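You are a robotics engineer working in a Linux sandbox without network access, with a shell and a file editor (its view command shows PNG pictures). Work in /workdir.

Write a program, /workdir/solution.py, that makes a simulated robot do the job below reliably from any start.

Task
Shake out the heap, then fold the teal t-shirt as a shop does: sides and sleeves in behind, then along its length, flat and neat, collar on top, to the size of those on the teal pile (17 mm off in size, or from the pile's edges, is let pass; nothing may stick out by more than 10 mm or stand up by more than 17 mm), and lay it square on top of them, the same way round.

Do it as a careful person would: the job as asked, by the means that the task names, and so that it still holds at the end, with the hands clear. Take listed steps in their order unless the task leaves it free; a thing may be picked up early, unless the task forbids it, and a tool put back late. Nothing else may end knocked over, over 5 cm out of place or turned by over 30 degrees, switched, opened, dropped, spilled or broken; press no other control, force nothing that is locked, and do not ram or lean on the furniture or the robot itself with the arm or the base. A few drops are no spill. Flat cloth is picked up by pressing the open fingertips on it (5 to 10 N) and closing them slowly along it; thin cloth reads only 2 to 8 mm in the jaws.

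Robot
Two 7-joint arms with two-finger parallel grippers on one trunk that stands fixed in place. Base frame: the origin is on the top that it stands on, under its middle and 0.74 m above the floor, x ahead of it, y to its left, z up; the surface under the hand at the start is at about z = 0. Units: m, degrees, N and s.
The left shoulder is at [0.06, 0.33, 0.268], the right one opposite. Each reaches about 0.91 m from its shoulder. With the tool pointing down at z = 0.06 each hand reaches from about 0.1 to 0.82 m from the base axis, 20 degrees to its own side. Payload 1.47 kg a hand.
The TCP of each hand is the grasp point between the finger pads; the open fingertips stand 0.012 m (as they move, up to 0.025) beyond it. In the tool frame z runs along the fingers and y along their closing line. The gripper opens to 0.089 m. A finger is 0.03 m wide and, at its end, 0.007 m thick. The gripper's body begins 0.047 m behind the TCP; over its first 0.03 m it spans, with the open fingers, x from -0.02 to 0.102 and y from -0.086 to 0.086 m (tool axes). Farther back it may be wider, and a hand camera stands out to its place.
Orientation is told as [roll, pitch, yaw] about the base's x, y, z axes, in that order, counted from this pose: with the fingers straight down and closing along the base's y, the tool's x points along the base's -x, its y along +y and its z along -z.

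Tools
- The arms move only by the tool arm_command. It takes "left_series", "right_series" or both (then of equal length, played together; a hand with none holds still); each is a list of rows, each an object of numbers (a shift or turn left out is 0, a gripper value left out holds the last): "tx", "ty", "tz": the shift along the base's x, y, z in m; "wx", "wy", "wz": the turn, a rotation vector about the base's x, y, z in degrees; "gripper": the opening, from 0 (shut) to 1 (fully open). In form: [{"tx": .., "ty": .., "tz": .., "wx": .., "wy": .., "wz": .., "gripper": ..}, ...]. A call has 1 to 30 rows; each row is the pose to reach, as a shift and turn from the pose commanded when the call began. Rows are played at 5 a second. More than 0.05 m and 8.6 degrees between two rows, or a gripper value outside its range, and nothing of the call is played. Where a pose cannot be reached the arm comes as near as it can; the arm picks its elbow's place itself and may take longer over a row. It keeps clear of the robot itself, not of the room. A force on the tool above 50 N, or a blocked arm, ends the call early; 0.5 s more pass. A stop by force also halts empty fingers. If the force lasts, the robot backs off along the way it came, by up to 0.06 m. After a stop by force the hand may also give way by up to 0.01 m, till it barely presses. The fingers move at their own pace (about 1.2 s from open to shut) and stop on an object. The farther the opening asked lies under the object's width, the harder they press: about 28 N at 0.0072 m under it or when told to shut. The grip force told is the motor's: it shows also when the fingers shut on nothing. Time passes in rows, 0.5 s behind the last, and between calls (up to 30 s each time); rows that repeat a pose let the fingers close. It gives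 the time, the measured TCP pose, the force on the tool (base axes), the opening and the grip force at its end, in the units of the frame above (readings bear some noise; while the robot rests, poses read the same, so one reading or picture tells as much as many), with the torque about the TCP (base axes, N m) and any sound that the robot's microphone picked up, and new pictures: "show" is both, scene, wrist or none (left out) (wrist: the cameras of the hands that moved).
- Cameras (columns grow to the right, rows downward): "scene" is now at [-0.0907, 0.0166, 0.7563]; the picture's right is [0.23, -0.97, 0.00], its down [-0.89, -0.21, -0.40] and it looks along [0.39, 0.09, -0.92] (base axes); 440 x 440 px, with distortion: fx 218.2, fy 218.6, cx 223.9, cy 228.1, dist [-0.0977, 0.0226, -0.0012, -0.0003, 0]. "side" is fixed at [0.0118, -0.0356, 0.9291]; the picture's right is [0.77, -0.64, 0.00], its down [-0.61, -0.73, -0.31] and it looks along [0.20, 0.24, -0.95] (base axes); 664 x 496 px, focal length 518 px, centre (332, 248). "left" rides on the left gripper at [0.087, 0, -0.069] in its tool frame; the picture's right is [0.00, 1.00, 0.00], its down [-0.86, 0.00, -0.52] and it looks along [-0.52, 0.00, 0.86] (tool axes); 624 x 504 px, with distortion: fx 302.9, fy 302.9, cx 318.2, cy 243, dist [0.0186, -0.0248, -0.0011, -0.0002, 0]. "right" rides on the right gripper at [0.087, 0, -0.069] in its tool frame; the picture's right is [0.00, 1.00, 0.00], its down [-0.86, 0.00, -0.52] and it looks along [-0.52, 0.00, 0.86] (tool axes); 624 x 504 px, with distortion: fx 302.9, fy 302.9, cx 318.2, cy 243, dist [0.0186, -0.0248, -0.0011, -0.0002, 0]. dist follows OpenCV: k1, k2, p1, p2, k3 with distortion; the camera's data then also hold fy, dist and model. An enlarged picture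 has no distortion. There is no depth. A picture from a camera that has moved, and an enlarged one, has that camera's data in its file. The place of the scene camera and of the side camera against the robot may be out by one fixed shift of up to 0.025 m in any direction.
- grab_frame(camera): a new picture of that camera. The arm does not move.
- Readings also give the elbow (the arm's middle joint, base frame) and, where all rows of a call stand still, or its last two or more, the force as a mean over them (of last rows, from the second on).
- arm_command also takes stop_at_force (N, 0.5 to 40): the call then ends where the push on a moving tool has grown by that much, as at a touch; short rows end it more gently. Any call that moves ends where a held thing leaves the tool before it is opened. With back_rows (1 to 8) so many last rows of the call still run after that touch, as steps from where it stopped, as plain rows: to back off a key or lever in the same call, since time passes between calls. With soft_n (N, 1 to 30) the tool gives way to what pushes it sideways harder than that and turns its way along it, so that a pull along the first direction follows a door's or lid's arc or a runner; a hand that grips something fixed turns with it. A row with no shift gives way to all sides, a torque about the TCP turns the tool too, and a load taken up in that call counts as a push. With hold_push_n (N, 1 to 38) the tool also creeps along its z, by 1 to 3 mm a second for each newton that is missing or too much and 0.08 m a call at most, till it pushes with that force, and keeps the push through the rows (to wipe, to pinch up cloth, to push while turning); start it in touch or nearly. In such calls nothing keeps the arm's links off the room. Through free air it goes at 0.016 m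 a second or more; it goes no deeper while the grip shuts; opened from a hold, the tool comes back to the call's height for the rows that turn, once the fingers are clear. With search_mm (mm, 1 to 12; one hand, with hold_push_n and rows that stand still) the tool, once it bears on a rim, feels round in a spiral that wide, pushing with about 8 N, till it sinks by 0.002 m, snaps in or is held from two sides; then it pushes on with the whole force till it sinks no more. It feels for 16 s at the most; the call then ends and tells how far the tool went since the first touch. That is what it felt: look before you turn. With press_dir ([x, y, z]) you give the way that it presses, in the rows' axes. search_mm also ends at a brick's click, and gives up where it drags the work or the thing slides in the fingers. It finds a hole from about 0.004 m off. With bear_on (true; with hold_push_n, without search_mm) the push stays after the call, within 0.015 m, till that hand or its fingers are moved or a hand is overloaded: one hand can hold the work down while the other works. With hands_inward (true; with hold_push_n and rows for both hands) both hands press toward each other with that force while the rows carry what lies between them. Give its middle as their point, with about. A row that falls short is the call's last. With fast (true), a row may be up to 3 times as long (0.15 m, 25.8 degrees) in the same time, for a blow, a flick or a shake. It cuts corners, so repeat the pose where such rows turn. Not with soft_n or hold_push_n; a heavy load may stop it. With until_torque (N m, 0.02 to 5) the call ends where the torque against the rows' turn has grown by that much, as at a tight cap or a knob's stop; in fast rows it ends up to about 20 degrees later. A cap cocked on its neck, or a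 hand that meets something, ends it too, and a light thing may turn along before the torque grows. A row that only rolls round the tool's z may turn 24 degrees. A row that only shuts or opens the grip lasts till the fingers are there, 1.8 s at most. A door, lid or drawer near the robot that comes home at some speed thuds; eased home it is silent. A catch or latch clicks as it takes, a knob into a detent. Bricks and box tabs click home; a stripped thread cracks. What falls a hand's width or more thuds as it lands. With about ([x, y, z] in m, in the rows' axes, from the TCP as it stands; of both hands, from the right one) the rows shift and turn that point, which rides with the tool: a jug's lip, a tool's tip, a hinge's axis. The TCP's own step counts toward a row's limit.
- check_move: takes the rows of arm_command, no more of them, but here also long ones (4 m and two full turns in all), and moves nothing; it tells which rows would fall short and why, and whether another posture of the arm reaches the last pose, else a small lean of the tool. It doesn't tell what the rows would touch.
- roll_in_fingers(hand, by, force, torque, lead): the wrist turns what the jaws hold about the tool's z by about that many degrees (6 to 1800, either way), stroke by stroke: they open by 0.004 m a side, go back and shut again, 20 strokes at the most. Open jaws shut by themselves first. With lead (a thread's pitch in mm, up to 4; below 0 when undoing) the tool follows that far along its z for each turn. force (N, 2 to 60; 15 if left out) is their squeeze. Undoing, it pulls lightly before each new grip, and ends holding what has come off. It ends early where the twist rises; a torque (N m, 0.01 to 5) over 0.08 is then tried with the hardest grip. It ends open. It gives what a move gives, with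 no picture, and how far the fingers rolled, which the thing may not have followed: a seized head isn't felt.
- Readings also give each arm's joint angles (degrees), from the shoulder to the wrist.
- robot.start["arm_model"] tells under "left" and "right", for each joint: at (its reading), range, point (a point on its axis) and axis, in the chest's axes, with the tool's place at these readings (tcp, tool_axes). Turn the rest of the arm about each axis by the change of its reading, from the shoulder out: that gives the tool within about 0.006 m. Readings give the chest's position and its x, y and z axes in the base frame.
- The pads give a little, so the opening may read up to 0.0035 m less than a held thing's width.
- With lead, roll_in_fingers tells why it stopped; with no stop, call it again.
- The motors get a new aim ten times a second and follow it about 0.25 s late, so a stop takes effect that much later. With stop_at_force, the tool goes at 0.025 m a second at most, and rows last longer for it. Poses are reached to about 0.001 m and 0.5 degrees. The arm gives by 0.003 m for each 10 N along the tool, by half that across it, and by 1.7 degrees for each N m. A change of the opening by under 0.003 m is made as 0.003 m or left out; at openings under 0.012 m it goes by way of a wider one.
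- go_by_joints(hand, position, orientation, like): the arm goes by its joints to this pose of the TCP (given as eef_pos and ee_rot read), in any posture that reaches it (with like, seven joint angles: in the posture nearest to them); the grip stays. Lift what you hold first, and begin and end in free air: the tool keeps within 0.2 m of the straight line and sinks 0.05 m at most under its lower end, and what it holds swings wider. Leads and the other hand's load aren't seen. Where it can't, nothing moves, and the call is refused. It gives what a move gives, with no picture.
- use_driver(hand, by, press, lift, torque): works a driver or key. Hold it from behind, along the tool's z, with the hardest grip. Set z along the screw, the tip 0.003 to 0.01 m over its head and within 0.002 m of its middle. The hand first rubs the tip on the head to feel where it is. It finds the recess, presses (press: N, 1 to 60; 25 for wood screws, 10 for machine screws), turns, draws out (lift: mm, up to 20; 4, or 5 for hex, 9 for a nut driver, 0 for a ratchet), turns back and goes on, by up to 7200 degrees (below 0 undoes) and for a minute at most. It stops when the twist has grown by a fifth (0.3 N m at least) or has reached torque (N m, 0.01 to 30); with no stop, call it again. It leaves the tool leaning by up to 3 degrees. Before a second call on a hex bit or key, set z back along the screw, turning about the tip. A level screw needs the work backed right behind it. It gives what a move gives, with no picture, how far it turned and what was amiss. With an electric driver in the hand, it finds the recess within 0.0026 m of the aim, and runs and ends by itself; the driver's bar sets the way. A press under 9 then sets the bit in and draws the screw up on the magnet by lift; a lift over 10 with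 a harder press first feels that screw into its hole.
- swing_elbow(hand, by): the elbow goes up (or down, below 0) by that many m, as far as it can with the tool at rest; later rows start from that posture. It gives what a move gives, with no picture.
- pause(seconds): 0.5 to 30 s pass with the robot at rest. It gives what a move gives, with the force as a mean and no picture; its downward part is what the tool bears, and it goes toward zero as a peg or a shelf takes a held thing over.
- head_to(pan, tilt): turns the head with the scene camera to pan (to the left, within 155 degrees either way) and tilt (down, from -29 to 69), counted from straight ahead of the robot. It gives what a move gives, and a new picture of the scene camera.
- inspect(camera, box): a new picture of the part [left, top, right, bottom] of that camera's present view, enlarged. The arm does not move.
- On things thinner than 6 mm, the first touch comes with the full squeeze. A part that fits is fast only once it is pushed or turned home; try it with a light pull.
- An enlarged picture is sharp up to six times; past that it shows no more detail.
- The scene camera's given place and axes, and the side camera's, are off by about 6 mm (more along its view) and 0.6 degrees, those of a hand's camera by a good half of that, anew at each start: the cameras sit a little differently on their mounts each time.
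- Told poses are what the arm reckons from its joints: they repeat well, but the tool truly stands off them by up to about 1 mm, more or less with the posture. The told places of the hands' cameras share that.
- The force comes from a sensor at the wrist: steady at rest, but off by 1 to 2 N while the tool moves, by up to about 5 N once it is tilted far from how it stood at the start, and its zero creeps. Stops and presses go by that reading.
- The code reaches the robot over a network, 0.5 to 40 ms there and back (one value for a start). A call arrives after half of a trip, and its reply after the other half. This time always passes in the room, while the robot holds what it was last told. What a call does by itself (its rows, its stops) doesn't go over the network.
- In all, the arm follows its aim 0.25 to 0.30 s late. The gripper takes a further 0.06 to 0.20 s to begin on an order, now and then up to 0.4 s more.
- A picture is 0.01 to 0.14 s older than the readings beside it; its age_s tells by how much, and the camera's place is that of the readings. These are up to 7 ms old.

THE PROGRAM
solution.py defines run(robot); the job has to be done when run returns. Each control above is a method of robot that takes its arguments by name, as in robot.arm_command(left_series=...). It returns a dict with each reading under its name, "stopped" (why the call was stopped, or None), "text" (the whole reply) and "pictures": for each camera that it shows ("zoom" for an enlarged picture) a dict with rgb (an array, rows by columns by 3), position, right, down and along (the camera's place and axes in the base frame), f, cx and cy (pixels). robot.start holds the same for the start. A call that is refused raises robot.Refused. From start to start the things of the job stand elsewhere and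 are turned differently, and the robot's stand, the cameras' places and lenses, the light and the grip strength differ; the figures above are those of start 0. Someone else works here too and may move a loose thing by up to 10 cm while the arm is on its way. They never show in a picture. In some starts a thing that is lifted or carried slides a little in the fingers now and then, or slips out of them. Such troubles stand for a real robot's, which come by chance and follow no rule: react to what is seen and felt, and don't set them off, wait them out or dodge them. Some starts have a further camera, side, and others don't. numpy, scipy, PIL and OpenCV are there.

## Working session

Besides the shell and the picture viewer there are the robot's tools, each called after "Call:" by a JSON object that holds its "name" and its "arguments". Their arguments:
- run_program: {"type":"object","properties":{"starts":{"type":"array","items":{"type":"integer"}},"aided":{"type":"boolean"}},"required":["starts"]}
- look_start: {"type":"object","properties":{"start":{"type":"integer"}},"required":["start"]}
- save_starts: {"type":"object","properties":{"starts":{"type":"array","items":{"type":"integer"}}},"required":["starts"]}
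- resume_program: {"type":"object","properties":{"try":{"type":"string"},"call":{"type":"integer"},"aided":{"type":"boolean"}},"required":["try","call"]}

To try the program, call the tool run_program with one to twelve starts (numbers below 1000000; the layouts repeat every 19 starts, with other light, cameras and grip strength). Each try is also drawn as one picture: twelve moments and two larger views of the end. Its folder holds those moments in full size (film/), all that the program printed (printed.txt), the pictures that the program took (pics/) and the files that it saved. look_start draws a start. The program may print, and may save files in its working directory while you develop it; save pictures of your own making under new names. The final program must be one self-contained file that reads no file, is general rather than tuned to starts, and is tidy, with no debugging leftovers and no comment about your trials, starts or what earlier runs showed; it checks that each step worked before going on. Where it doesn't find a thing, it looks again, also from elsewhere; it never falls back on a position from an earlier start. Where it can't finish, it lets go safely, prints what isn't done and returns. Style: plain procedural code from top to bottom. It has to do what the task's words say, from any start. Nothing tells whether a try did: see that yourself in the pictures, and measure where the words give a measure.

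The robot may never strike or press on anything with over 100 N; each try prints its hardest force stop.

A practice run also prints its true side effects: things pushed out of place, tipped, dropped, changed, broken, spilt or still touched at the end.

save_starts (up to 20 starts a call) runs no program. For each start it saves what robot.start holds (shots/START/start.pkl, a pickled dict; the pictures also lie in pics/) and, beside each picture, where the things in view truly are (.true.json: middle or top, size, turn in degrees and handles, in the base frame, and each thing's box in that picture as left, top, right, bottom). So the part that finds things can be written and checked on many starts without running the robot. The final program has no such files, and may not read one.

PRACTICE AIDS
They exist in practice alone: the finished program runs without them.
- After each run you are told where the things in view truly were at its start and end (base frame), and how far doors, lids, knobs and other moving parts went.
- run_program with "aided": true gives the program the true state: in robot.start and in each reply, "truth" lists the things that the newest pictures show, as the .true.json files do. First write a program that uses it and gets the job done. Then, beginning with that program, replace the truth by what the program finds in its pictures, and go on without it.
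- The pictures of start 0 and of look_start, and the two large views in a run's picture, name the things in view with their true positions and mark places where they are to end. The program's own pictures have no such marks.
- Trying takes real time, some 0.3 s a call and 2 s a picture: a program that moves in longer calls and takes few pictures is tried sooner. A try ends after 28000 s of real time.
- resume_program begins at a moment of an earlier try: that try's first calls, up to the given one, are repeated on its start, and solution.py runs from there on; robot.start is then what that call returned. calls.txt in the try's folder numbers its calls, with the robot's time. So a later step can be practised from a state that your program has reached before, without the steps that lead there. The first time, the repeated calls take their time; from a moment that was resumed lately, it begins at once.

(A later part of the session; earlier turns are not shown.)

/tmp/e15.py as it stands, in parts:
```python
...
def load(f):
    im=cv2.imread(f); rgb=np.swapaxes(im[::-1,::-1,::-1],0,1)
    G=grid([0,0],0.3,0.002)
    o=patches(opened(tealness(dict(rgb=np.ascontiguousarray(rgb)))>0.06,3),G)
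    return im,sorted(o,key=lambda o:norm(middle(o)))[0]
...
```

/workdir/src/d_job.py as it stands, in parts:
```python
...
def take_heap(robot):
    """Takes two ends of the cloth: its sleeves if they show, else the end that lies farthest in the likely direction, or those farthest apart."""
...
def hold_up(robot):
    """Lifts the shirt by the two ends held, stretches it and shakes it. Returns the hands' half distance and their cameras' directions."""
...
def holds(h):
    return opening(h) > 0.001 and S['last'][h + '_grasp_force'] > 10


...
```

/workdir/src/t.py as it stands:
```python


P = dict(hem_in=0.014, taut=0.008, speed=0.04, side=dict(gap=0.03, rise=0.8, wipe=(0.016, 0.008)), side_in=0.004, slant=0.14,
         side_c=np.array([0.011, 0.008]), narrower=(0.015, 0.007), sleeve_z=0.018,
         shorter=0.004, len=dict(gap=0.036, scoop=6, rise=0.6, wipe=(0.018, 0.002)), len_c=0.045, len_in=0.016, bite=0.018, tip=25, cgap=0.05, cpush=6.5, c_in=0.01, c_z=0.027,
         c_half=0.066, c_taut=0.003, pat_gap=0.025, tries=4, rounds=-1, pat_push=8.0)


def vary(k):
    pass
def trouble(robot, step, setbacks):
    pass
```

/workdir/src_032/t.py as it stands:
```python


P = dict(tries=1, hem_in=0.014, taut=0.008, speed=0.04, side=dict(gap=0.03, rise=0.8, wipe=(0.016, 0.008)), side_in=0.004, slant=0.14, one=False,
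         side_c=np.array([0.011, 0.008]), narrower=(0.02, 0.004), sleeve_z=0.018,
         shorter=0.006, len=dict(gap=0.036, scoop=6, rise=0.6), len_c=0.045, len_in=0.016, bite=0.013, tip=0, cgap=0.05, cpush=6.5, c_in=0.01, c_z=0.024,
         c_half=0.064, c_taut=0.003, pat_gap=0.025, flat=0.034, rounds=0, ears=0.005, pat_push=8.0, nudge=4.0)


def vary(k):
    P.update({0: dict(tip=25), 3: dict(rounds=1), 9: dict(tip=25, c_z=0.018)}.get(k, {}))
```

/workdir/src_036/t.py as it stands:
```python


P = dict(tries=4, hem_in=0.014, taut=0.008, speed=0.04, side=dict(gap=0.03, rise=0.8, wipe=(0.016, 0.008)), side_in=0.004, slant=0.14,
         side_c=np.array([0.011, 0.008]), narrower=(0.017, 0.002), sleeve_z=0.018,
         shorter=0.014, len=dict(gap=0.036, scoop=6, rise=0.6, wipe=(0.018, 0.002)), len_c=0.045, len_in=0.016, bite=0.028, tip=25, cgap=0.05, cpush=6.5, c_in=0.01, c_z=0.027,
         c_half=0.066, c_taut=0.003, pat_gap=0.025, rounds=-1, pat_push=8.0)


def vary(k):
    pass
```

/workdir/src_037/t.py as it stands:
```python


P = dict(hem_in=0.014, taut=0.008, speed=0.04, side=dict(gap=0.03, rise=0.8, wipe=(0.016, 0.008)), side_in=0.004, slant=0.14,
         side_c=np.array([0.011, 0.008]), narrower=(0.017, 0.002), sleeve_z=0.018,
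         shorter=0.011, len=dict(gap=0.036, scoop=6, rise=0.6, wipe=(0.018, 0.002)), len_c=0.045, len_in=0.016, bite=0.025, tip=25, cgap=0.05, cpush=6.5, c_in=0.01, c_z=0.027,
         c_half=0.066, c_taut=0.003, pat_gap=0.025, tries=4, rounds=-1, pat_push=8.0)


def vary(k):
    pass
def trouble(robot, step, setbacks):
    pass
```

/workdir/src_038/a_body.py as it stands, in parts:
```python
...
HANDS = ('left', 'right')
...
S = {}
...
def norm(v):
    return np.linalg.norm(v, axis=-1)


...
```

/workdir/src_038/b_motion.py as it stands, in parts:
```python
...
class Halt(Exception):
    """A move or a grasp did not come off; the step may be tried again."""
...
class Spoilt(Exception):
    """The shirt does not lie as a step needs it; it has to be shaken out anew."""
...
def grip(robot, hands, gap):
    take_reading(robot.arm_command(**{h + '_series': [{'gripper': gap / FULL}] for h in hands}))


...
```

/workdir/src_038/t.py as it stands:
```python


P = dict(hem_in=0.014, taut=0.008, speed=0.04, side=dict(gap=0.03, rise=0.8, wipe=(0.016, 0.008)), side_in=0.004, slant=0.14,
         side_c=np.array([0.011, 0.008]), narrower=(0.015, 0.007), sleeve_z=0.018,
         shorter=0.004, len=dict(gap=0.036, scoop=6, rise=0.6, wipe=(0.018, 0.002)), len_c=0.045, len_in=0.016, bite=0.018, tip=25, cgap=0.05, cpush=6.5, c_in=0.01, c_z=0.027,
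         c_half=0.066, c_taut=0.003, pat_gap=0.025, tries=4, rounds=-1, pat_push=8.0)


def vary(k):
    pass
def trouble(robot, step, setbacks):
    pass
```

```bash
cd /workdir && python3 - <<'E'
import cv2,glob,numpy as np
cols=[]
for s in (77,79,81,82,85,87,92,93,94):
    d=f'/workdir/runs/038_start{s}/'
    a=cv2.imread(sorted(glob.glob(d+'m*_packet.png'))[0]); fs=sorted(glob.glob(d+'m*_rpiled.png'))
    if s!=77: a=a[::-1,::-1]
    b=cv2.imread(fs[0])[10:311,40:281]; c=cv2.imread(fs[-1])[10:311,40:281]
    ims=[np.ascontiguousarray(a[:,30:271][:,::-1]),b,c]
    ims=[np.clip(im*min(2.0,125/np.median(im.max(2))),0,255).astype('u1') for im in ims]
    cv2.putText(ims[0],str(s),(2,14),0,.5,(0,0,255),1)
    cols.append(np.vstack(ims))
cv2.imwrite('/tmp/a.png',np.hstack(cols))
E
for s in 77 79 81 82 85 87 92 93 94; do grep -h '^strip\|^carry' runs/038_start$s/log.txt | head -2 | cut -c1-260; done
```

```text
strip widths [0.158 0.171 0.169 0.167 0.167 0.168] middles [0.001 0.005 0.006 0.005 0.004 0.003] length 0.429 all 0.175 1.2
carry 0.025 {'left': ([0.481, 0.35, 0.001, 77.374, -7.65, -34.154], [0.394, 0.001, 0.066, 64.591, -42.116, -18.742]), 'right': ([0.452, 0.222, 0.001, 77.374, 0.0, 0.0], [0.335, -0.123, 0.066, 64.591, -27.098, 12.872])}
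strip widths [0.174 0.188 0.188 0.186 0.184 0.178] middles [ 0.006  0.001 -0.001 -0.002 -0.003 -0.002] length 0.426 all 0.19 1.2
carry 0.021 {'left': ([0.406, 0.079, 0.001, 88.854, -0.1, -4.999], [0.407, 0.392, 0.063, 61.228, 19.507, -16.416]), 'right': ([0.404, -0.053, 0.001, 88.854, 0.6, 29.994], [0.34, 0.271, 0.063, 61.228, 36.353, 14.263])}
strip widths [0.17  0.178 0.18  0.172 0.166 0.164] middles [ 0.001  0.001  0.    -0.002 -0.003 -0.004] length 0.43 all 0.18 -0.5
carry 0.023 {'left': ([0.412, 0.06, 0.001, 90.926, 0.485, -29.996], [0.318, 0.388, 0.063, 76.294, 17.18, -35.069]), 'right': ([0.414, -0.072, 0.001, 90.926, -0.404, 24.997], [0.285, 0.254, 0.063, 76.294, 30.212, 18.364])}
strip widths [0.174 0.18  0.18  0.176 0.176 0.178] middles [-0.003  0.001  0.001  0.001 -0.001 -0.   ] length 0.428 all 0.182 -0.2
carry 0.022 {'left': ([0.401, 0.06, 0.001, 90.18, 0.078, -25.0], [0.343, 0.4, 0.066, 76.711, 18.584, -30.077]), 'right': ([0.401, -0.072, 0.001, 90.18, -0.078, 25.0], [0.311, 0.266, 0.066, 76.711, 30.077, 18.584])}
strip widths [0.169 0.173 0.17  0.169 0.168 0.162] middles [ 0.005  0.005  0.005  0.004  0.002 -0.002] length 0.435 all 0.177 3.2
carry 0.012 {'left': ([0.404, 0.055, 0.001, 94.249, 1.482, -19.945], [0.32, 0.437, 0.064, 77.183, 19.94, -25.048]), 'right': ([0.414, -0.077, 0.001, 94.249, -1.482, 19.945], [0.29, 0.302, 0.064, 77.183, 32.141, 28.582])}
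strip widths [0.178 0.182 0.182 0.181 0.184 0.185] middles [-0.002 -0.001 -0.001 -0.    -0.002 -0.001] length 0.429 all 0.187 -0.2
carry 0.017 {'left': ([0.402, 0.072, 0.001, 94.332, 0.0, 0.0], [0.515, 0.338, 0.064, 22.723, 9.657, -23.06]), 'right': ([0.412, -0.06, 0.001, 94.332, -2.266, 29.914], [0.388, 0.285, 0.064, 22.723, 37.328, -11.471])}
strip widths [0.166 0.176 0.172 0.168 0.167 0.158] middles [-0.005  0.     0.002  0.004  0.003  0.007] length 0.432 all 0.176 -0.8
carry 0.015 {'left': ([0.411, 0.073, 0.001, 90.003, 0.001, -20.0], [0.326, 0.409, 0.063, 74.873, 18.914, -25.831]), 'right': ([0.411, -0.059, 0.001, 90.003, -0.002, 30.0], [0.289, 0.276, 0.063, 74.873, 31.963, 22.436])}
strip widths [0.17  0.183 0.183 0.176 0.172 0.166] middles [-0.001 -0.001  0.     0.002  0.004  0.005] length 0.426 all 0.184 0.0
carry 0.017 {'left': ([0.41, 0.076, 0.001, 91.435, 0.501, -19.994], [0.35, 0.419, 0.064, 71.638, 17.427, -26.857]), 'right': ([0.413, -0.056, 0.001, 91.435, -0.501, 19.994], [0.306, 0.288, 0.064, 71.638, 34.753, 25.343])}
strip widths [0.174 0.18  0.182 0.176 0.18  0.178] middles [-0.002 -0.002 -0.001 -0.    -0.     0.   ] length 0.424 all 0.184 -1.8
carry 0.014 {'left': ([0.385, 0.066, 0.001, 89.717, -0.099, -20.0], [0.458, 0.363, 0.066, 35.052, -2.015, -31.952]), 'right': ([0.384, -0.066, 0.001, 89.717, 0.074, 15.0], [0.345, 0.283, 0.066, 35.052, 26.637, -11.851])}
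```

View /tmp/a.png

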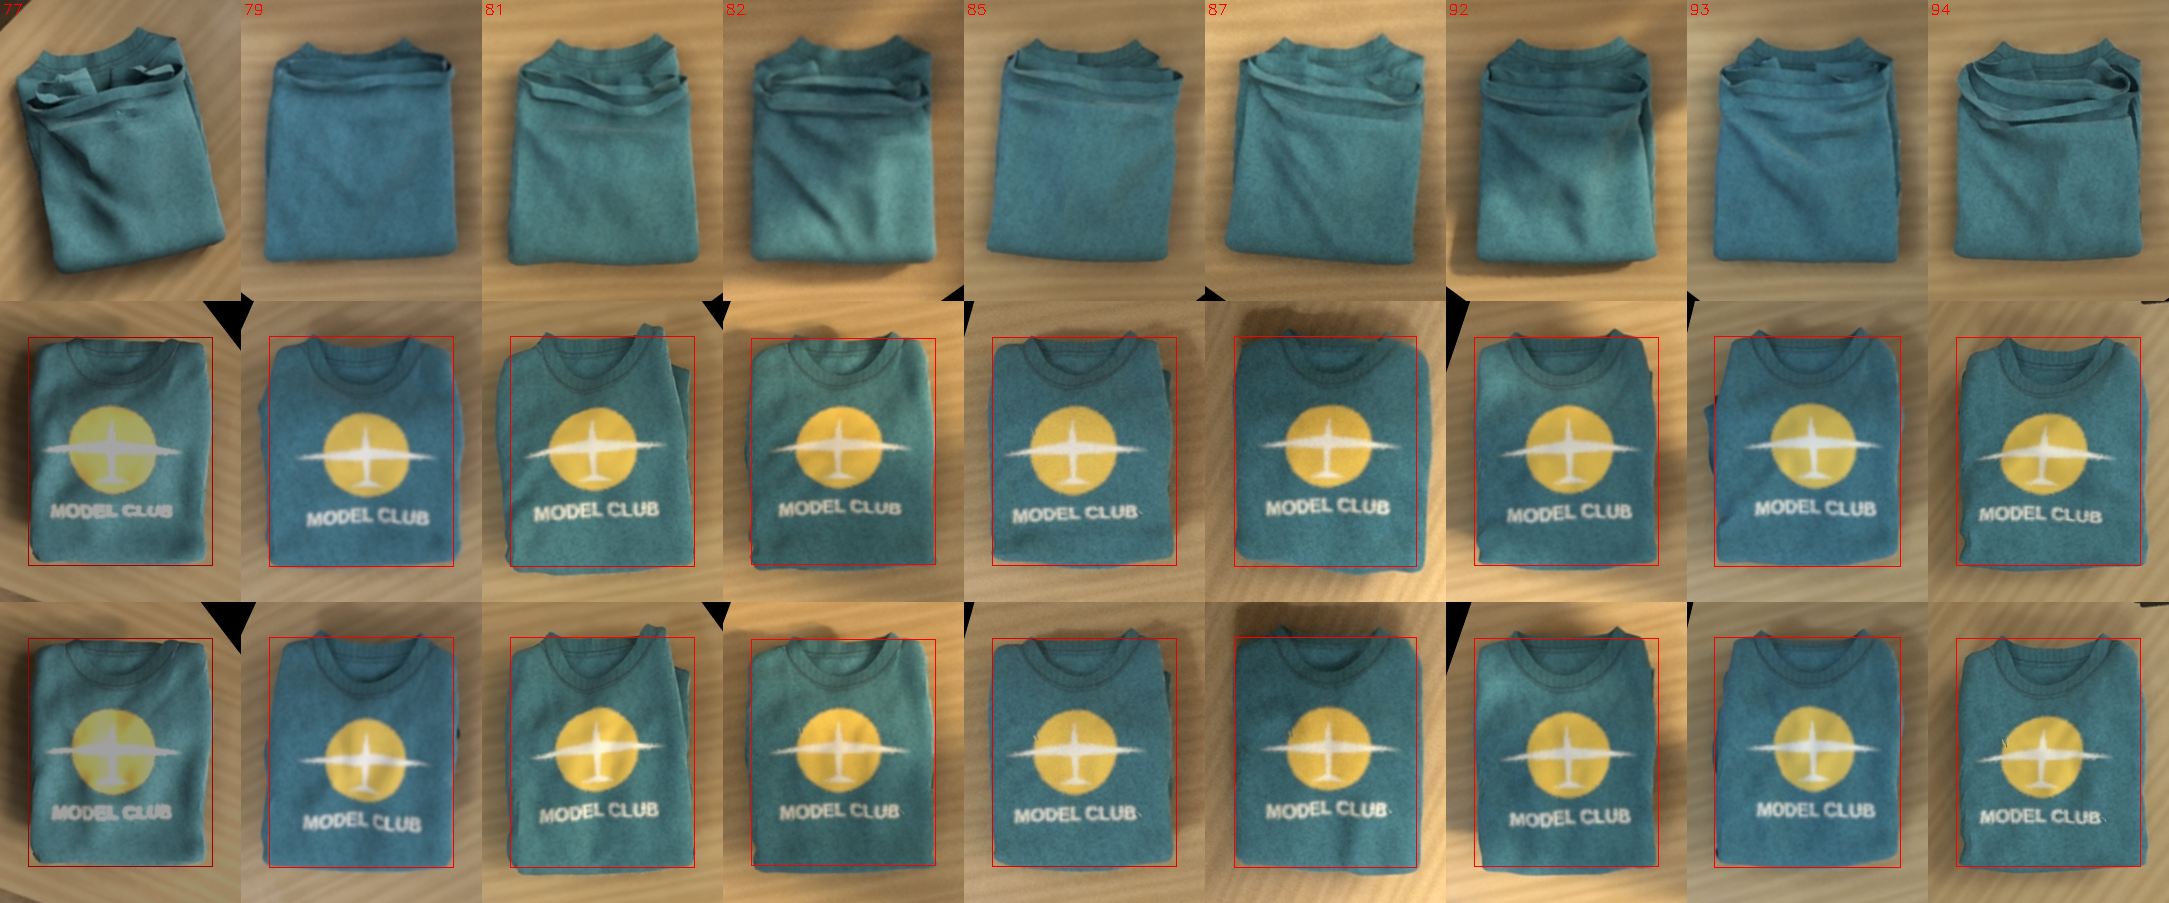

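Call:
{"name": "save_starts", "arguments": {"starts": [95,96,97,98,99,100,101,102,103,104,105,106]}}

```text
shots/95: start.pkl, pics/000_scene.true.json, pics/000_right.true.json, pics/000_left.true.json, pics/000_side.true.json
shots/96: start.pkl, pics/000_scene.true.json, pics/000_right.true.json, pics/000_left.true.json, pics/000_side.true.json
shots/97: start.pkl, pics/000_scene.true.json, pics/000_right.true.json, pics/000_left.true.json, pics/000_side.true.json
shots/98: start.pkl, pics/000_scene.true.json, pics/000_right.true.json, pics/000_left.true.json, pics/000_side.true.json
shots/99: start.pkl, pics/000_scene.true.json, pics/000_right.true.json, pics/000_left.true.json, pics/000_side.true.json
shots/100: start.pkl, pics/000_scene.true.json, pics/000_right.true.json, pics/000_left.true.json, pics/000_side.true.json
shots/101: start.pkl, pics/000_scene.true.json, pics/000_right.true.json, pics/000_left.true.json, pics/000_side.true.json
shots/102: start.pkl, pics/000_scene.true.json, pics/000_right.true.json, pics/000_left.true.json, pics/000_side.true.json
shots/103: start.pkl, pics/000_scene.true.json, pics/000_right.true.json, pics/000_left.true.json, pics/000_side.true.json
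shots/104: start.pkl, pics/000_scene.true.json, pics/000_right.true.json, pics/000_left.true.json, pics/000_side.true.json
shots/105: start.pkl, pics/000_scene.true.json, pics/000_right.true.json, pics/000_left.true.json, pics/000_side.true.json
shots/106: start.pkl, pics/000_scene.true.json, pics/000_right.true.json, pics/000_left.true.json, pics/000_side.true.json
```

```bash
cd /workdir && cat src/b_motion.py | sed -n 1,250p; cat dev/fake.py | head -80
```

```text
# ---------------------------------------------------------------- moving
class Halt(Exception):
    """A move or a grasp did not come off; the step may be tried again."""


class Slip(Halt):
    """The cloth left a hand on the way; holds the legs that were still to go."""

    def __str__(self):
        return 'the cloth left a hand'


class Spoilt(Exception):
    """The shirt does not lie as a step needs it; it has to be shaken out anew."""


def measured(h):
    r = S['last']
    return np.array(r[h + '_eef_pos']), Rot.from_euler('xyz', r[h + '_ee_rot'], degrees=True).as_matrix() @ DOWN


def take_reading(reply, hands=()):
    """Keeps a reply; the named hands are from now on taken to be aimed where they stand."""
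    S['last'] = reply
    for h in hands:
        S['aim'][h] = stance_of(h, *measured(h))
    return reply


def force(h):
    return np.array(S['last'][h + '_wrist_force'])


def opening(h):
    return S['last'][h + '_finger_gap']


def forward(h, q):
    """TCP place, tool axes and the joints' points and axes at these joint angles."""
    model = S['model'][h]
    turns = Rot.from_rotvec(normed(np.array(model['axis'])) * np.subtract(q, model['at'])[:, None], degrees=True).as_matrix()
    R, t, points, axes = np.eye(3), np.array(S['chest']), [], []
    for a, p, turn in zip(model['axis'], model['point'], turns):
        points.append(R @ p + t)
        axes.append(R @ a)
        t, R = t + R @ (p - turn @ p), R @ turn
    return R @ np.array(model['tcp']) + t, R @ np.array(model['tool_axes']).T, np.array(points), np.array(axes)


def joint_step(h, q, p, R, free=slice(None)):
    """The least change of the free joints that takes the tool toward a pose."""
    t, Q, points, axes = forward(h, q)
    miss = np.r_[p - t, 0.3 * Rot.from_matrix(R @ Q.T).as_rotvec()]
    J = np.r_[np.cross(axes, t - points).T, 0.3 * axes.T][:, free]
    change = np.degrees(J.T @ np.linalg.solve(J @ J.T + 2e-5 * np.eye(6), miss))
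    return change * min(1.0, 20.0 / max(np.abs(change).max(), 1e-9))


def upright_posture(h, V):
    """Joint angles for a stance, with the elbow on top."""
    p, R = tool_pose(V)
    sign = -1.0 if h == 'left' else 1.0
    az = angle((p - 0.2 * R[:, 2])[:2] - BASE[h])
    q = np.array([sign * az, 10.0, 0.0, 110.0, 0.0, 60.0, sign * wrap(az - V[3])])
    free = [0, 1, 3, 4, 5, 6]
    for _ in range(40):
        q[free] += joint_step(h, q, p, R, free)
    return wrap(q)


def jump(robot, h, V):
    """Goes by joints to a stance, in the posture with the elbow on top."""
    p, R = tool_pose(V)
    rpy = Rot.from_matrix(R @ DOWN.T).as_euler('xyz', degrees=True)
    reply = take_reading(robot.go_by_joints(hand=h, position=p.tolist(), orientation=rpy.tolist(), like=upright_posture(h, V).tolist()))
    remark(reply)  #dbg
    S['aim'][h] = V
    if reply['stopped']:
        take_reading(reply, [h])
        raise Halt('an arm was stopped')


def centre_elbow(robot, h):
    """Brings an elbow back on top: by the joints where the hand may sway as much as that takes, else by a swing."""
    V = S['aim'][h]
    sway = max(min(0.25 * V[2], slack(h, V)), 0.003) if opening(h) > 0.012 else 0.004
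    for swung in (False, True):
        halfway = (np.array(S['last'][h + '_joint angles']) + upright_posture(h, V)) / 2
        if V[2] > 0.04 and norm(forward(h, halfway)[0] - tool_pose(V)[0]) < sway:
            try:
                return jump(robot, h, V)
            except robot.Refused as why:  #dbg
                log('      refused', why)  #dbg
            except robot.Refused:
                pass
        if not swung:
            take_reading(robot.swing_elbow(hand=h, by=0.15))


def foreseen(h, way):
    """The balls that cover an arm as it follows stances: with the elbow on top, and as it drifts from its present posture."""
    q = np.array(S['last'][h + '_joint angles'])
    way = np.vstack([S['aim'][h], way])
    on_top = limbs(h, way)[0]
    P = on_top.copy()
    for k, V in enumerate(way):
        for pose in zip(*tool_pose(np.linspace(way[max(k - 1, 0)], V, 4)[1:])):
            q += joint_step(h, q, *pose)
        _, _, points, axes = forward(h, q)
        fore = axes[4] * np.sign(axes[4] @ (points[4] - points[3]))
        P[k, 7:11] = points[4] - np.outer([0, 0.09, 0.18, 0.27], fore)
        P[k, 11:14] = points[1] + np.outer([1, 0.68, 0.36], points[3] - points[1])
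    return on_top, P


def mind_elbows(robot, rows):
    """Brings elbows back on top that are about to drift too near to something. Returns how many rows can then be played."""
    count = len(next(iter(rows.values())))
    centred = []
    while True:
        balls = {h: foreseen(h, rows.get(h, np.zeros((0, 6)))) for h in HANDS}
        safe, rooms = {}, []
        for h in HANDS:
            drift = norm(balls[h][0][:, 11] - balls[h][1][:, 11])
            planned, room = (np.minimum(room_around(P), apart(P, balls[OTHER[h]][1])) for P in balls[h])
            S['drift'][h] = drift[0] if h in centred else min(S['drift'][h], drift[0])
            bad = drift > S['drift'][h] + np.where(room < np.minimum(planned - 0.008, 0.02), 0.012, 0.11 if h in rows else 1.0)
            safe[h] = min(int(np.argmax(np.r_[bad[1:], True])), count) if len(bad) > 1 else count
            rooms += [room] * (h in rows)
            if h in centred or safe[h] < 2 and safe[h] < count: log('      elbow', h, S['last']['time'], np.round(drift[:3], 3), np.round(room[:3], 3))  #dbg
        due = [h for h in HANDS if safe[h] < min(2, count) and h not in centred]
        if not due:
            size = min(max(min(safe.values()), 2), count)
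            if min(room[1:size + 1].min() for room in rooms) < 0.002: log('      tight', S['last']['time'], [np.round(room[[0, room[:size + 1].argmin()]], 3) for room in rooms])  #dbg
            if any(room[1:size + 1].min() < min(room[0] - 0.002, -0.018) for room in rooms):
                raise Halt('the way is not free')
            return size
        centre_elbow(robot, due[0])
        centred.append(due[0])


def play(robot, rows, gaps, **options):
    """Plays rows of stances (hand -> array) with their openings (hand -> list)."""
    count, k = len(next(iter(rows.values()))), 0
    while k < count:
        size = 30 if 'fast' in options else mind_elbows(robot, {h: V[k:k + 30] for h, V in rows.items()})
        part = {h: V[k:k + size] for h, V in rows.items()}
        series = {}
        for h, V in part.items():
            p0, R0 = tool_pose(S['aim'][h])
            p, R = tool_pose(V)
            steps = np.c_[p - p0, Rot.from_matrix(R @ R0.T).as_rotvec(degrees=True)]
            series[h + '_series'] = [dict(zip(('tx', 'ty', 'tz', 'wx', 'wy', 'wz'), map(float, s))) for s in steps]
            for row, gap in zip(series[h + '_series'], gaps[h][k:]):
                if gap is not None:
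                    row['gripper'] = min(float(gap) / FULL, 1.0)
        reply = take_reading(robot.arm_command(**series, **options))
        remark(reply)  #dbg
        if reply['stopped'] or 'out of reach' in reply['text']:
            take_reading(reply, rows)
            if 'left the tool' not in str(reply['stopped']):
                raise Halt('an arm was stopped')
            k += int(sum(norm(V[:, :3] - S['aim'][h][:3]) + np.abs(wrap(V[:, 3] - S['aim'][h][3])) / 200 for h, V in part.items()).argmin())
            for h, V in rows.items():
                S['aim'][h][3] = V[k, 3] + wrap(S['aim'][h][3] - V[k, 3])
            raise Slip([dict({h: V[i] for h, V in rows.items()}, gap=next(iter(gaps.values()))[i]) for i in range(k, count)])
        for h, V in part.items():
            S['aim'][h] = np.array(V[-1])
        k += size


def glide(robot, *legs, step=0.045, turn=8.0, **options):
    """Goes through legs (hand -> stance). A leg may also give 'gap', its own 'step' and its least 'rows'."""
    hands = [h for h in HANDS if any(h in leg for leg in legs)]
    now = {h: S['aim'][h] for h in hands}
    rows, gaps = {h: [] for h in hands}, {h: [] for h in hands}
    for leg in legs:
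        count = leg.get('rows', 1)
        for h in hands:
            p, R = tool_pose(np.linspace(now[h], leg.get(h, now[h]), 5))
            turned = np.degrees(Rot.from_matrix(R[1:] @ np.swapaxes(R[:-1], 1, 2)).magnitude())
            count = max(count, 4 * norm(np.diff(p, axis=0)).max() / leg.get('step', step), 4 * turned.max() / turn)
        count = int(np.ceil(count))
        for h in hands:
            rows[h] += list(np.linspace(now[h], leg.get(h, now[h]), count + 1)[1:])
            gaps[h] += [leg.get('gap') if h in leg else None] * count
            now[h] = rows[h][-1]
    play(robot, {h: np.array(V) for h, V in rows.items()}, gaps, **options)


def past_slips(robot, *legs, **options):
    """Goes through legs, and goes on where the robot stops because cloth left a hand."""
    while legs:
        try:
            legs = glide(robot, *legs, **options)
        except Slip as slip:
            legs = slip.args[0][1:]


def grip(robot, hands, gap):
    take_reading(robot.arm_command(**{h + '_series': [{'gripper': gap / FULL}] for h in hands}))


def round_base(h, A, B, f):
    """Stances between two others, on a curve round the arm's base."""
    ends = []
    for V in (A, B):
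        az, out = angle(V[:2] - BASE[h]), normed(V[:2] - BASE[h])
        ends.append([norm(V[:2] - BASE[h]), az, V[2], wrap(V[3] - az), V[4:] @ out, V[4:] @ left_of(out)])
    r, az, z, cam, ahead, aside = (np.array(ends[0]) + np.outer(f, np.subtract(ends[1], ends[0]))).T
    out = unit(az)
    V = np.c_[BASE[h] + r[:, None] * out, z, az + cam, ahead[:, None] * out + aside[:, None] * left_of(out)]
    V[:, 3] += A[3] - (ends[0][1] + ends[0][3])
    return V


def resting(h):
    out = unit(30.0 if h == 'left' else -3.0)
    return stance(h, BASE[h] + 0.36 * out, 0.2, tilt=5 * out)


def slack_alone(h, V):
    """Least room (m) that stances leave while the other arm rests."""
    P, joints = limbs(h, V)
    return np.minimum.reduce([room_around(P), joints, apart(P, limbs(OTHER[h], resting(OTHER[h]))[0])])


def travel(robot, goals, gap=None):
    """Takes empty hands through free air to stances. The other hand, unless it is shut, makes way if it has to."""
    start = dict(S['aim'])
    goals = {h: V for h, V in goals.items() if np.abs(V - start[h]).max() > 1e-6} or goals
    f = np.linspace(0, 1, 7)[1:]
    rest = {h: resting(h) for h in HANDS}
    plans = []
    for aside in ({}, rest) if len(goals) == 1 else ({},):
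        end = {**start, **aside, **goals}
        lifted = {h: raised(V, max(HOVER - V[2], 0)) if end[h] is not V else V for h, V in start.items()}
        plans.append([lifted, end])
        for h in HANDS:
            o = OTHER[h]
            plans.append([lifted, {h: end[h], o: lifted[o]}, end])
            plans.append([lifted, {h: rest[h], o: end[o]}, end])
            plans.append([lifted, {h: rest[h], o: lifted[o]}, {h: rest[h], o: end[o]}, end])
    shut = [h for h in HANDS if h not in goals and opening(h) < 0.012]
    best = None
    for plan in [plan for plan in plans if all(leg[h] is start[h] for leg in plan for h in shut)]:
        ways = {h: np.concatenate([round_base(h, a[h], b[h], f) for a, b in zip(plan, plan[1:])]) for h in HANDS}
        between = apart(*(limbs(h, ways[h])[0] for h in HANDS))
"""Stand-in robot with a flat painted world: catches Python errors and shows the planned room for each step."""
import pickle, json, glob, numpy as np, os, sys, cv2, time
from scipy.spatial.transform import Rotation as Rot
sys.path.insert(0,'/workdir/dev'); import geo
DOWN=np.diag([-1.,1,-1]); CELL=0.002; O=np.array([-0.5,-0.7]); N=900
W=np.stack(np.meshgrid(O[0]+CELL*np.arange(N),O[1]+CELL*np.arange(N)),-1)
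def poly(P): return cv2.fillPoly(np.zeros((N,N),'u1'),[np.round((np.array(P)-O)/CELL).astype('i4')],1)>0
NOISE=cv2.GaussianBlur(np.random.RandomState(0).randn(N,N).astype('f4'),(0,0),0.8)*0.1+1
PILE=cv2.imread('/workdir/runs/017_start12/m02_rpile.png')[:,:321,::-1]
class Fake:
    class Refused(Exception): pass
    def __init__(s,k,g):
        s.g=g; s.start=pickle.load(open(f'/workdir/shots/{k}/start.pkl','rb')); s.r=dict(s.start); s.t=0; s.lines=[]; s.calls=0
        for f in glob.glob(f'/workdir/shots/{k}/pics/*.true.json'):
            d=json.load(open(f)); d=d if isinstance(d,list) else d['things']
            for t in d:
                if t['name']=='teal t-shirt': s.tee=t
                if t['name'].startswith('folded') and t['centre'][2]>.02: s.pile=t
        if not hasattr(s,'pile'): s.pile=dict(centre=[0.12,0.52],yaw=-100)
        a,b=np.array(s.tee['own_corners'])[2:,:2]; s.line(a,b,0.02); s.ontop=None
    def line(s,a,b,x=0):
        u=(b-a)/np.linalg.norm(b-a); d=np.array([-u[1],u[0]]); a=a-x*u; b=b+x*u; m=(a+b)/2
        s.mask=poly([a+.02*d,m+.08*d,b+.02*d,b-.02*d,m-.08*d,a-.02*d])
    def shirt(s,m,e,flap):
        d=np.array([-e[1],e[0]])
        H=[(0,.16),(.26,.162),(.25,.215 if flap else .195),(.33,.25 if flap else .205)]+([] if flap else [(.387,.13),(.432,.05),(.415,0.01)])
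        s.mask=poly([m+a*e+b*d for a,b in H]+[m+a*e-b*d for a,b in H[::-1]])
        s.lines=[(m+.228*e+k*.05*d,m+.287*e+k*.16*d) for k in(1,-1)] if flap else []
    def fold(s,p,q):
        u=(q-p)/np.linalg.norm(q-p); c=(p+q)/2; t=(W-c)@u
        M=((W-2*t[...,None]*u-O)/CELL).astype('f4')
        s.mask=(t>0)&(s.mask|(cv2.remap(s.mask.astype('u1'),M[...,0],M[...,1],cv2.INTER_NEAREST)>0))
    def rep(s):
        s.calls+=1; s.r=dict(s.r,time=round(s.t,1),text='',stopped=None)
        for h in('left','right'):
            V=s.g['stance_of'](h,*s.pose(h)); s.r[h+'_elbow']=s.g['limbs'](h,V)[0][11]
        return s.r
    def pose(s,h): return np.array(s.r[h+'_eef_pos']),Rot.from_euler('xyz',s.r[h+'_ee_rot'],degrees=True).as_matrix()@DOWN
    def arm_command(s,fast=False,**kw):
        s.r=dict(s.r); g=s.g; path={}
        for h in('left','right'):
            rows=kw.get(h+'_series'); p,R0=s.pose(h)
            if not rows: path[h]=g['stance_of'](h,p,R0)[None]; continue
            assert len(rows)<=30
            a=np.array([[r.get(k,0) for k in('tx','ty','tz','wx','wy','wz')] for r in rows]); b=np.vstack([np.zeros(6),a]); m=3 if fast else 1
            assert np.linalg.norm(np.diff(b[:,:3],axis=0),axis=1).max()<=0.05*m,('step',np.linalg.norm(np.diff(b[:,:3],axis=0),axis=1).max())
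            R=Rot.from_rotvec(b[:,3:],degrees=True); assert np.degrees((R[1:]*R[:-1].inv()).magnitude()).max()<=8.6*m,'turn'
            path[h]=np.array([g['stance_of'](h,p+a[i,:3],R[i+1].as_matrix()@R0) for i in range(len(a))])
            q=np.array(s.r[h+'_joint angles'])
            for i in range(len(a)):
                for _ in range(3): q=q+g['joint_step'](h,q,p+a[i,:3],R[i+1].as_matrix()@R0)
            s.r[h+'_joint angles']=list(q)
            s.r[h+'_eef_pos']=list(p+a[-1,:3])
            s.r[h+'_ee_rot']=list((R[-1]*Rot.from_euler('xyz',s.r[h+'_ee_rot'],degrees=True)).as_euler('xyz',degrees=True))
            for r in rows:
                if 'gripper' in r: s.r[h+'_finger_gap']=max(r['gripper']*.089,.0035 if s.ontop is None else .005)
            s.r[h+'_grasp_force']=28*(s.r[h+'_finger_gap']<.01)
            n=len(rows)
        room=[g['slack'](h,path[h]).min() for h in path]+[g['apart'](*(g['limbs'](h,path[h])[0] for h in path)).min()]
        if min(room)<0.003: g['log']('      ROOM',np.round(room,3),s.t,[f.name for f in __import__('traceback').extract_stack()[-7:-2]])
        v=np.subtract(s.r['left_eef_pos'],s.r['right_eef_pos']); T=max(np.linalg.norm(v)-.45,0)*100*(s.r['left_finger_gap']<.01)*(s.r['right_finger_gap']<.01)
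        for h,k in(('left',-1),('right',1)):
            s.r[h+'_wrist_force']=k*T*v/np.linalg.norm(v)+[0,0,max(0,(.032 if s.ontop and s.r[h+'_finger_gap']>.08 else .005)-path[h][-1,2])*1800]
        if s.r['left_finger_gap']<.01 or s.r['right_finger_gap']<.01: s.held={h:path[h][-1] for h in path if s.r[h+'_finger_gap']<.01}
        s.t+=n*.2+.5
        return s.rep()
    def go_by_joints(s,hand,position,orientation,like=None):
        s.r=dict(s.r); s.r[hand+'_eef_pos']=position; s.r[hand+'_ee_rot']=orientation; s.r[hand+'_joint angles']=like; s.t+=3; return s.rep()
    def swing_elbow(s,hand,by):
        s.r=dict(s.r); q=np.array(s.r[hand+'_joint angles']); q[2]*=0.25
        for _ in range(30): q[[0,1,3,4,5,6]]+=s.g['joint_step'](hand,q,*s.pose(hand),[0,1,3,4,5,6])
        s.r[hand+'_joint angles']=list(q); s.t+=1.2; return s.rep()
    def grab_frame(s,camera):
        g=s.g; p,R=s.pose(camera); A=g['CAMERA_AXES']@R.T; eye=p+R@g['CAMERA']
        v,u=np.indices((504,624)); ray=((u-318)/303)[...,None]*A[0]+((v-243)/303)[...,None]*A[1]+A[2]
        def at(z): return eye[:2]+ray[...,:2]*((z-eye[2])/np.minimum(ray[...,2],-1e-3))[...,None]
        def look(im,z): M=((at(z)-O)/CELL).astype('f4'); return cv2.remap(im.astype('f4'),M[...,0],M[...,1],cv2.INTER_LINEAR)
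        tex=np.where(s.mask[...,None],[50,95,110],[160,125,85]).astype('u1')
        for a,b in s.lines: cv2.line(tex,*[tuple(map(int,np.round((x-O)/CELL))) for x in(a,b)],(35,70,80),1)
        rgb=look(tex*NOISE[...,None],0.003)
```

```bash
cd /workdir && python3 - <<'E'
import pickle
K={}
plan={95:'both',96:'one',97:'hem',98:'packet',99:'face',100:'one',101:'face',102:'carry',103:'both',104:'hem',105:'carry',106:'side'}
for k,v in plan.items():
    st=pickle.load(open(f'shots/{k}/start.pkl','rb')); K[tuple(st['left_eef_pos'][:2])]=v
src=open('src/t.py').read()
src=src[:src.index('def vary')].replace('tries=4','tries=8')+f'''def vary(k):
    pass


KINDS = {K}


def trouble(robot, step, setbacks):
    kind = KINDS[min(KINDS, key=lambda p: norm(np.subtract(p, robot.start['left_eef_pos'][:2])))]
    if setbacks and step is fold_first_side and S.get('troubled'):
        raise Exception('open again after %d setbacks' % setbacks)
    if S.get('troubled'):
        return
    if step is spread and kind in ('both', 'one'):
        S['troubled'] = True
        take_heap(robot)
        hold_up(robot)
        grip(robot, HANDS if kind == 'both' else ['left'], 0.04)
        raise Halt('test ' + kind)
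    if step is spread and kind == 'face':
        S['troubled'] = True
        real = front_shows
        def wrong(robot):
            globals()['front_shows'] = real
            return not real(robot)
        globals()['front_shows'] = wrong
    if step is check_open and kind == 'hem' or step is carry and kind == 'carry':
        pass
    if step is lay_by_hem and kind == 'hem' or step is carry and kind == 'carry':
        S['troubled'] = True
        real = glide
        def cut(robot, *legs, **kw):
            if max(leg.get('left', np.zeros(6))[2] for leg in legs) > 0.2 and holds('left') and holds('right'):
                globals()['glide'] = real
                real(robot, *legs[:len(legs) // 2 + 1], **kw)
                grip(robot, ['right'], 0.04)
                raise Halt('test ' + kind)
            return real(robot, *legs, **kw)
        globals()['glide'] = cut
    if step is fetch_pile and kind == 'packet' or step is fold_second_side and kind == 'side':
        S['troubled'] = True
        raise Spoilt('test ' + kind)
'''
open('src/t_trouble.py','w').write(src)
E
cp src/t.py src/t_plain.py; cat mk.sh; (python3 dev/fake.py 0 -1 2>&1 | tail -4 | cut -c1-200; python3 dev/fake.py 1 1 2>&1 | tail -4 | cut -c1-200); grep -c . log.txt; grep '!!\|^hem\|Error' log.txt | cut -c1-200
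```

```text
cat src/a_body.py src/b_motion.py src/c_see.py src/d_job.py src/x_debug.py src/${1:-t}.py > solution.py
pile {'centre': [0.124, 0.526], 'up': [0.981, -0.196], 'length': 0.216, 'width': 0.172} -11.3
astray 0.01 [0.005 0.008] -2
end t 275.7 | l [0.377, 0.513, 0.225] F0.0 gap 0.089 q[-16, -24, -12, 141, -6, 57, 5] | r [0.425, -0.349, 0.225] F0.0 gap 0.089 q[6, -24, -9, 141, -4, 57, 3]
 calls 129 cpu 19.274286489
== put_back 223.6
astray 0.0 [0. 0.] 0
end t 228.5 | l [0.377, 0.513, 0.225] F0.0 gap 0.089 q[0, -26, -27, 141, -14, 58, 12] | r [0.425, -0.349, 0.225] F0.0 gap 0.089 q[-5, -23, 2, 141, 1, 56, -1]
 calls 105 cpu 11.250106386grep: log.txt: No such file or directory
grep: log.txt: No such file or directory
```

```bash
cd /workdir && sh mk.sh t_trouble && python3 dev/fake.py 0 -1 2>&1 | grep '!!\|^hem\|Error\|==\|again' | cut -c1-160 | head -30
```

```text
== survey 0.0
== make_room 11.1
== spread 11.1
== lay_by_hem 47.4
hem 0.005 0.318 [[0.561, -0.158], [0.559, 0.16]] 0 area 0.117
hem room 0.025 {'left': [0.545, 0.14, 0.002, -89.64, 0.0, 0.0], 'right': [0.546, -0.138, 0.002, 90.36, 0.0, 0.0]}
== check_open 67.5
== fold_first_side 70.6
== fold_second_side 83.2
== fold_length 96.6
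== fetch_pile 108.5
== carry 147.5
== neaten 162.5
== put_back 227.1
```

Call:
{"name": "run_program", "arguments": {"starts": [95,96,97,98,99,100,101,102,103,104,105,106], "aided": true}}

```text
start 95: the program ran to its end; ended at 133 s after 71 calls; force stops 0; side effects: none; picture: runs/042_start95/film.png
truly, at the start (base frame, m): teal t-shirt middle [0.169, 0.057, 0.032], its own corners (two of the hem, then the upper outer ends) [[0.165, 0.136, 0.001], [0.174, 0.064, 0.001], [0.071, 0.008, 0.001], [0.246, 0.112, 0.001]], the middle of its top edge [0.147, -0.027, 0.005], 20% lying open; folded teal t-shirt middle [0.13, 0.545, 0.031], turned -105.0 degrees
truly, at the end (base frame, m): teal t-shirt middle [0.377, -0.008, 0.005], its own corners (two of the hem, then the upper outer ends) [[0.595, 0.165, 0.002], [0.602, -0.144, 0.002], [0.293, -0.16, 0.001], [0.314, 0.151, 0.009]], the middle of its top edge [0.18, -0.017, 0.002], 91% lying open
spread: test both

start 96: the program ran to its end; ended at 126 s after 62 calls; force stops 0; side effects: none; picture: runs/042_start96/film.png
truly, at the start (base frame, m): teal t-shirt middle [0.485, 0.274, 0.032], its own corners (two of the hem, then the upper outer ends) [[0.538, 0.333, 0.001], [0.493, 0.276, 0.001], [0.381, 0.309, 0.001], [0.578, 0.259, 0.001]], the middle of its top edge [0.41, 0.231, 0.005], 20% lying open; folded teal t-shirt middle [0.264, -0.012, 0.031], turned 64.0 degrees; folded teal t-shirt middle [0.25, -0.012, 0.01], turned 61.0 degrees
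truly, at the end (base frame, m): teal t-shirt middle [0.456, 0.243, 0.005], its own corners (two of the hem, then the upper outer ends) [[0.217, 0.168, 0.002], [0.292, 0.451, 0.002], [0.586, 0.369, 0.007], [0.469, 0.036, 0.01]], the middle of its top edge [0.643, 0.181, 0.002], 90% lying open
spread: test one

start 97: the program ran to its end; ended at 432 s after 202 calls; force stops 0; side effects: none; picture: runs/042_start97/film.png
truly, at the start (base frame, m): teal t-shirt middle [0.476, 0.292, 0.032], its own corners (two of the hem, then the upper outer ends) [[0.424, 0.232, 0.001], [0.468, 0.29, 0.001], [0.581, 0.257, 0.001], [0.383, 0.307, 0.001]], the middle of its top edge [0.551, 0.335, 0.005], 20% lying open; folded teal t-shirt middle [0.222, -0.096, 0.031], turned 59.0 degrees; folded teal t-shirt middle [0.206, -0.097, 0.01], turned 57.0 degrees
truly, at the end (base frame, m): teal t-shirt middle [0.45, 0.242, 0.005], its own corners (two of the hem, then the upper outer ends) [[0.209, 0.114, 0.002], [0.256, 0.42, 0.005], [0.539, 0.387, 0.001], [0.544, 0.099, 0.027]], the middle of its top edge [0.639, 0.203, 0.002], 87% lying open
carry: test hem
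check_open: the shirt does not lie open

start 98: the program ran to its end; ended at 638 s after 316 calls; force stops 0; side effects: none; picture: runs/042_start98/film.png
truly, at the start (base frame, m): teal t-shirt middle [0.151, 0.063, 0.032], its own corners (two of the hem, then the upper outer ends) [[0.155, -0.016, 0.001], [0.146, 0.056, 0.001], [0.249, 0.112, 0.001], [0.074, 0.008, 0.001]], the middle of its top edge [0.173, 0.147, 0.005], 20% lying open; folded teal t-shirt middle [0.089, 0.508, 0.031], turned -95.0 degrees
truly, at the end (base frame, m): teal t-shirt middle [0.384, -0.015, 0.005], its own corners (two of the hem, then the upper outer ends) [[0.597, 0.157, 0.002], [0.606, -0.159, 0.008], [0.302, -0.236, 0.007], [0.261, 0.164, 0.003]], the middle of its top edge [0.191, -0.024, 0.002], 92% lying open
fetch_pile: test packet
lay_by_hem: the hem does not lie open
check_open: the shirt does not lie open
check_open: the shirt does not lie open
lay_by_hem: the hem does not lie open

start 99: the program ran to its end; ended at 190 s after 84 calls; force stops 0; side effects: none; picture: runs/042_start99/film.png
truly, at the start (base frame, m): teal t-shirt middle [0.476, 0.292, 0.032], its own corners (two of the hem, then the upper outer ends) [[0.424, 0.232, 0.001], [0.468, 0.29, 0.001], [0.581, 0.257, 0.001], [0.383, 0.307, 0.001]], the middle of its top edge [0.551, 0.335, 0.005], 20% lying open; folded teal t-shirt middle [0.273, -0.025, 0.031], turned 55.0 degrees; folded teal t-shirt middle [0.257, -0.026, 0.01], turned 52.0 degrees
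truly, at the end (base frame, m): teal t-shirt middle [0.476, 0.248, 0.006], its own corners (two of the hem, then the upper outer ends) [[0.211, 0.179, 0.002], [0.325, 0.453, 0.002], [0.637, 0.383, 0.001], [0.484, 0.068, 0.011]], the middle of its top edge [0.662, 0.184, 0.002], 89% lying open; folded teal t-shirt middle [0.273, -0.025, 0.031], turned 55.0 degrees; folded teal t-shirt middle [0.257, -0.026, 0.01], turned 52.0 degrees
check_open: the shirt lies face up

start 100: the program ran to its end; ended at 144 s after 77 calls; force stops 0; side effects: none; picture: runs/042_start100/film.png
truly, at the start (base frame, m): teal t-shirt middle [0.169, 0.057, 0.032], its own corners (two of the hem, then the upper outer ends) [[0.165, 0.136, 0.001], [0.174, 0.064, 0.001], [0.071, 0.008, 0.001], [0.246, 0.112, 0.001]], the middle of its top edge [0.147, -0.027, 0.005], 20% lying open
truly, at the end (base frame, m): teal t-shirt middle [0.369, -0.009, 0.005], its own corners (two of the hem, then the upper outer ends) [[0.589, 0.159, 0.006], [0.595, -0.153, 0.002], [0.303, -0.181, 0.006], [0.278, 0.163, 0.001]], the middle of its top edge [0.174, -0.027, 0.002], 90% lying open
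spread: test one

start 101: the program ran to its end; ended at 311 s after 161 calls; force stops 0; side effects: none; picture: runs/042_start101/film.png
truly, at the start (base frame, m): teal t-shirt middle [0.169, 0.057, 0.032], its own corners (two of the hem, then the upper outer ends) [[0.165, 0.136, 0.001], [0.174, 0.064, 0.001], [0.071, 0.008, 0.001], [0.246, 0.112, 0.001]], the middle of its top edge [0.147, -0.027, 0.005], 20% lying open
truly, at the end (base frame, m): teal t-shirt middle [0.367, -0.006, 0.006], its own corners (two of the hem, then the upper outer ends) [[0.586, 0.157, 0.002], [0.589, -0.148, 0.008], [0.285, -0.18, 0.001], [0.275, 0.176, 0.001]], the middle of its top edge [0.171, -0.003, 0.003], 89% lying open
lay_by_hem: the cloth left a hand
lay_by_hem: the hem does not lie open
lay_by_hem: the hem does not lie open

start 102: the program ran to its end; ended at 534 s after 272 calls; force stops 0; side effects: none; picture: runs/042_start102/film.png
truly, at the start (base frame, m): teal t-shirt middle [0.485, 0.274, 0.032], its own corners (two of the hem, then the upper outer ends) [[0.538, 0.333, 0.001], [0.493, 0.276, 0.001], [0.381, 0.309, 0.001], [0.578, 0.259, 0.001]], the middle of its top edge [0.41, 0.231, 0.005], 20% lying open; folded teal t-shirt middle [0.219, -0.092, 0.031], turned 65.0 degrees; folded teal t-shirt middle [0.206, -0.093, 0.01], turned 62.0 degrees
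truly, at the end (base frame, m): teal t-shirt middle [0.444, 0.23, 0.006], its own corners (two of the hem, then the upper outer ends) [[0.198, 0.118, 0.003], [0.244, 0.401, 0.002], [0.56, 0.35, 0.001], [0.558, 0.063, 0.017]], the middle of its top edge [0.622, 0.199, 0.003], 85% lying open
lay_by_hem: the cloth left a hand
carry: test carry
check_open: the shirt does not lie open
lay_by_hem: the hem does not lie open
lay_by_hem: the hem does not lie open
lay_by_hem: the hem does not lie open

start 103: the program ran to its end; ended at 114 s after 61 calls; force stops 0; side effects: none; picture: runs/042_start103/film.png
truly, at the start (base frame, m): teal t-shirt middle [0.485, 0.274, 0.032], its own corners (two of the hem, then the upper outer ends) [[0.538, 0.333, 0.001], [0.493, 0.276, 0.001], [0.381, 0.309, 0.001], [0.578, 0.259, 0.001]], the middle of its top edge [0.41, 0.231, 0.005], 20% lying open; folded teal t-shirt middle [0.258, -0.039, 0.031], turned 30.0 degrees; folded teal t-shirt middle [0.251, -0.032, 0.01], turned 27.0 degrees
truly, at the end (base frame, m): teal t-shirt middle [0.448, 0.261, 0.005], its own corners (two of the hem, then the upper outer ends) [[0.194, 0.192, 0.002], [0.286, 0.479, 0.002], [0.599, 0.432, 0.001], [0.47, 0.117, 0.008]], the middle of its top edge [0.631, 0.19, 0.005], 91% lying open
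spread: test both

start 104: the program ran to its end; ended at 499 s after 230 calls; force stops 0; side effects: none; picture: runs/042_start104/film.png
truly, at the start (base frame, m): teal t-shirt middle [0.169, 0.057, 0.032], its own corners (two of the hem, then the upper outer ends) [[0.165, 0.136, 0.001], [0.174, 0.064, 0.001], [0.071, 0.008, 0.001], [0.246, 0.112, 0.001]], the middle of its top edge [0.147, -0.027, 0.005], 20% lying open; folded teal t-shirt middle [0.147, 0.539, 0.031], turned -71.0 degrees; folded teal t-shirt middle [0.155, 0.549, 0.01], turned -74.0 degrees
truly, at the end (base frame, m): teal t-shirt middle [0.397, -0.005, 0.006], its own corners (two of the hem, then the upper outer ends) [[0.614, 0.156, 0.01], [0.616, -0.131, 0.002], [0.31, -0.139, 0.001], [0.327, 0.166, 0.007]], the middle of its top edge [0.204, -0.027, 0.002], 84% lying open
carry: test hem
lay_by_hem: the hem does not lie open
lay_by_hem: the hem does not lie open

start 105: the program ran to its end; ended at 669 s after 317 calls; force stops 0; side effects: none; picture: runs/042_start105/film.png
truly, at the start (base frame, m): teal t-shirt middle [0.151, 0.063, 0.032], its own corners (two of the hem, then the upper outer ends) [[0.155, -0.016, 0.001], [0.146, 0.056, 0.001], [0.249, 0.112, 0.001], [0.074, 0.008, 0.001]], the middle of its top edge [0.173, 0.147, 0.005], 20% lying open; folded teal t-shirt middle [0.14, 0.526, 0.031], turned -96.0 degrees; folded teal t-shirt middle [0.149, 0.524, 0.01], turned -98.0 degrees
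truly, at the end (base frame, m): teal t-shirt middle [0.368, -0.004, 0.005], its own corners (two of the hem, then the upper outer ends) [[0.584, 0.16, 0.005], [0.581, -0.148, 0.004], [0.295, -0.167, 0.007], [0.295, 0.157, 0.001]], the middle of its top edge [0.171, -0.009, 0.003], 90% lying open
carry: test carry
check_open: the shirt does not lie open
check_open: the shirt does not lie open
lay_by_hem: the hem does not lie open

start 106: the program ran to its end; ended at 889 s after 436 calls; force stops 0; side effects: none; picture: runs/042_start106/film.png
truly, at the start (base frame, m): teal t-shirt middle [0.169, 0.057, 0.032], its own corners (two of the hem, then the upper outer ends) [[0.165, 0.136, 0.001], [0.174, 0.064, 0.001], [0.071, 0.008, 0.001], [0.246, 0.112, 0.001]], the middle of its top edge [0.147, -0.027, 0.005], 20% lying open; folded teal t-shirt middle [0.098, 0.528, 0.031], turned -117.0 degrees; folded teal t-shirt middle [0.107, 0.532, 0.01], turned -120.0 degrees
truly, at the end (base frame, m): teal t-shirt middle [0.392, 0.006, 0.005], its own corners (two of the hem, then the upper outer ends) [[0.59, 0.17, 0.011], [0.337, 0.234, 0.002], [0.135, -0.012, 0.002], [0.579, -0.17, 0.003]], the middle of its top edge [0.328, -0.18, 0.003], 92% lying open; folded teal t-shirt middle [0.098, 0.528, 0.031], turned -117.0 degrees; duster middle [0.281, 0.764, 0.018], its own corners [[0.374, 0.816, 0.005], [0.371, 0.729, 0.01], [0.189, 0.758, 0.001], [0.242, 0.85, 0.001]], 25% lying open; folded teal t-shirt middle [0.107, 0.532, 0.01], turned -120.0 degrees
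fold_second_side: test side
check_open: the shirt does not lie open
check_open: the shirt does not lie open
check_open: the shirt does not lie open
check_open: the shirt does not lie open
check_open: the shirt does not lie open
check_open: the shirt does not lie open
check_open: the shirt does not lie open
Not done: make room, spread, lay by hem, check open, fold first side, fold second side, fold length, fetch pile, carry, neaten, put back
```

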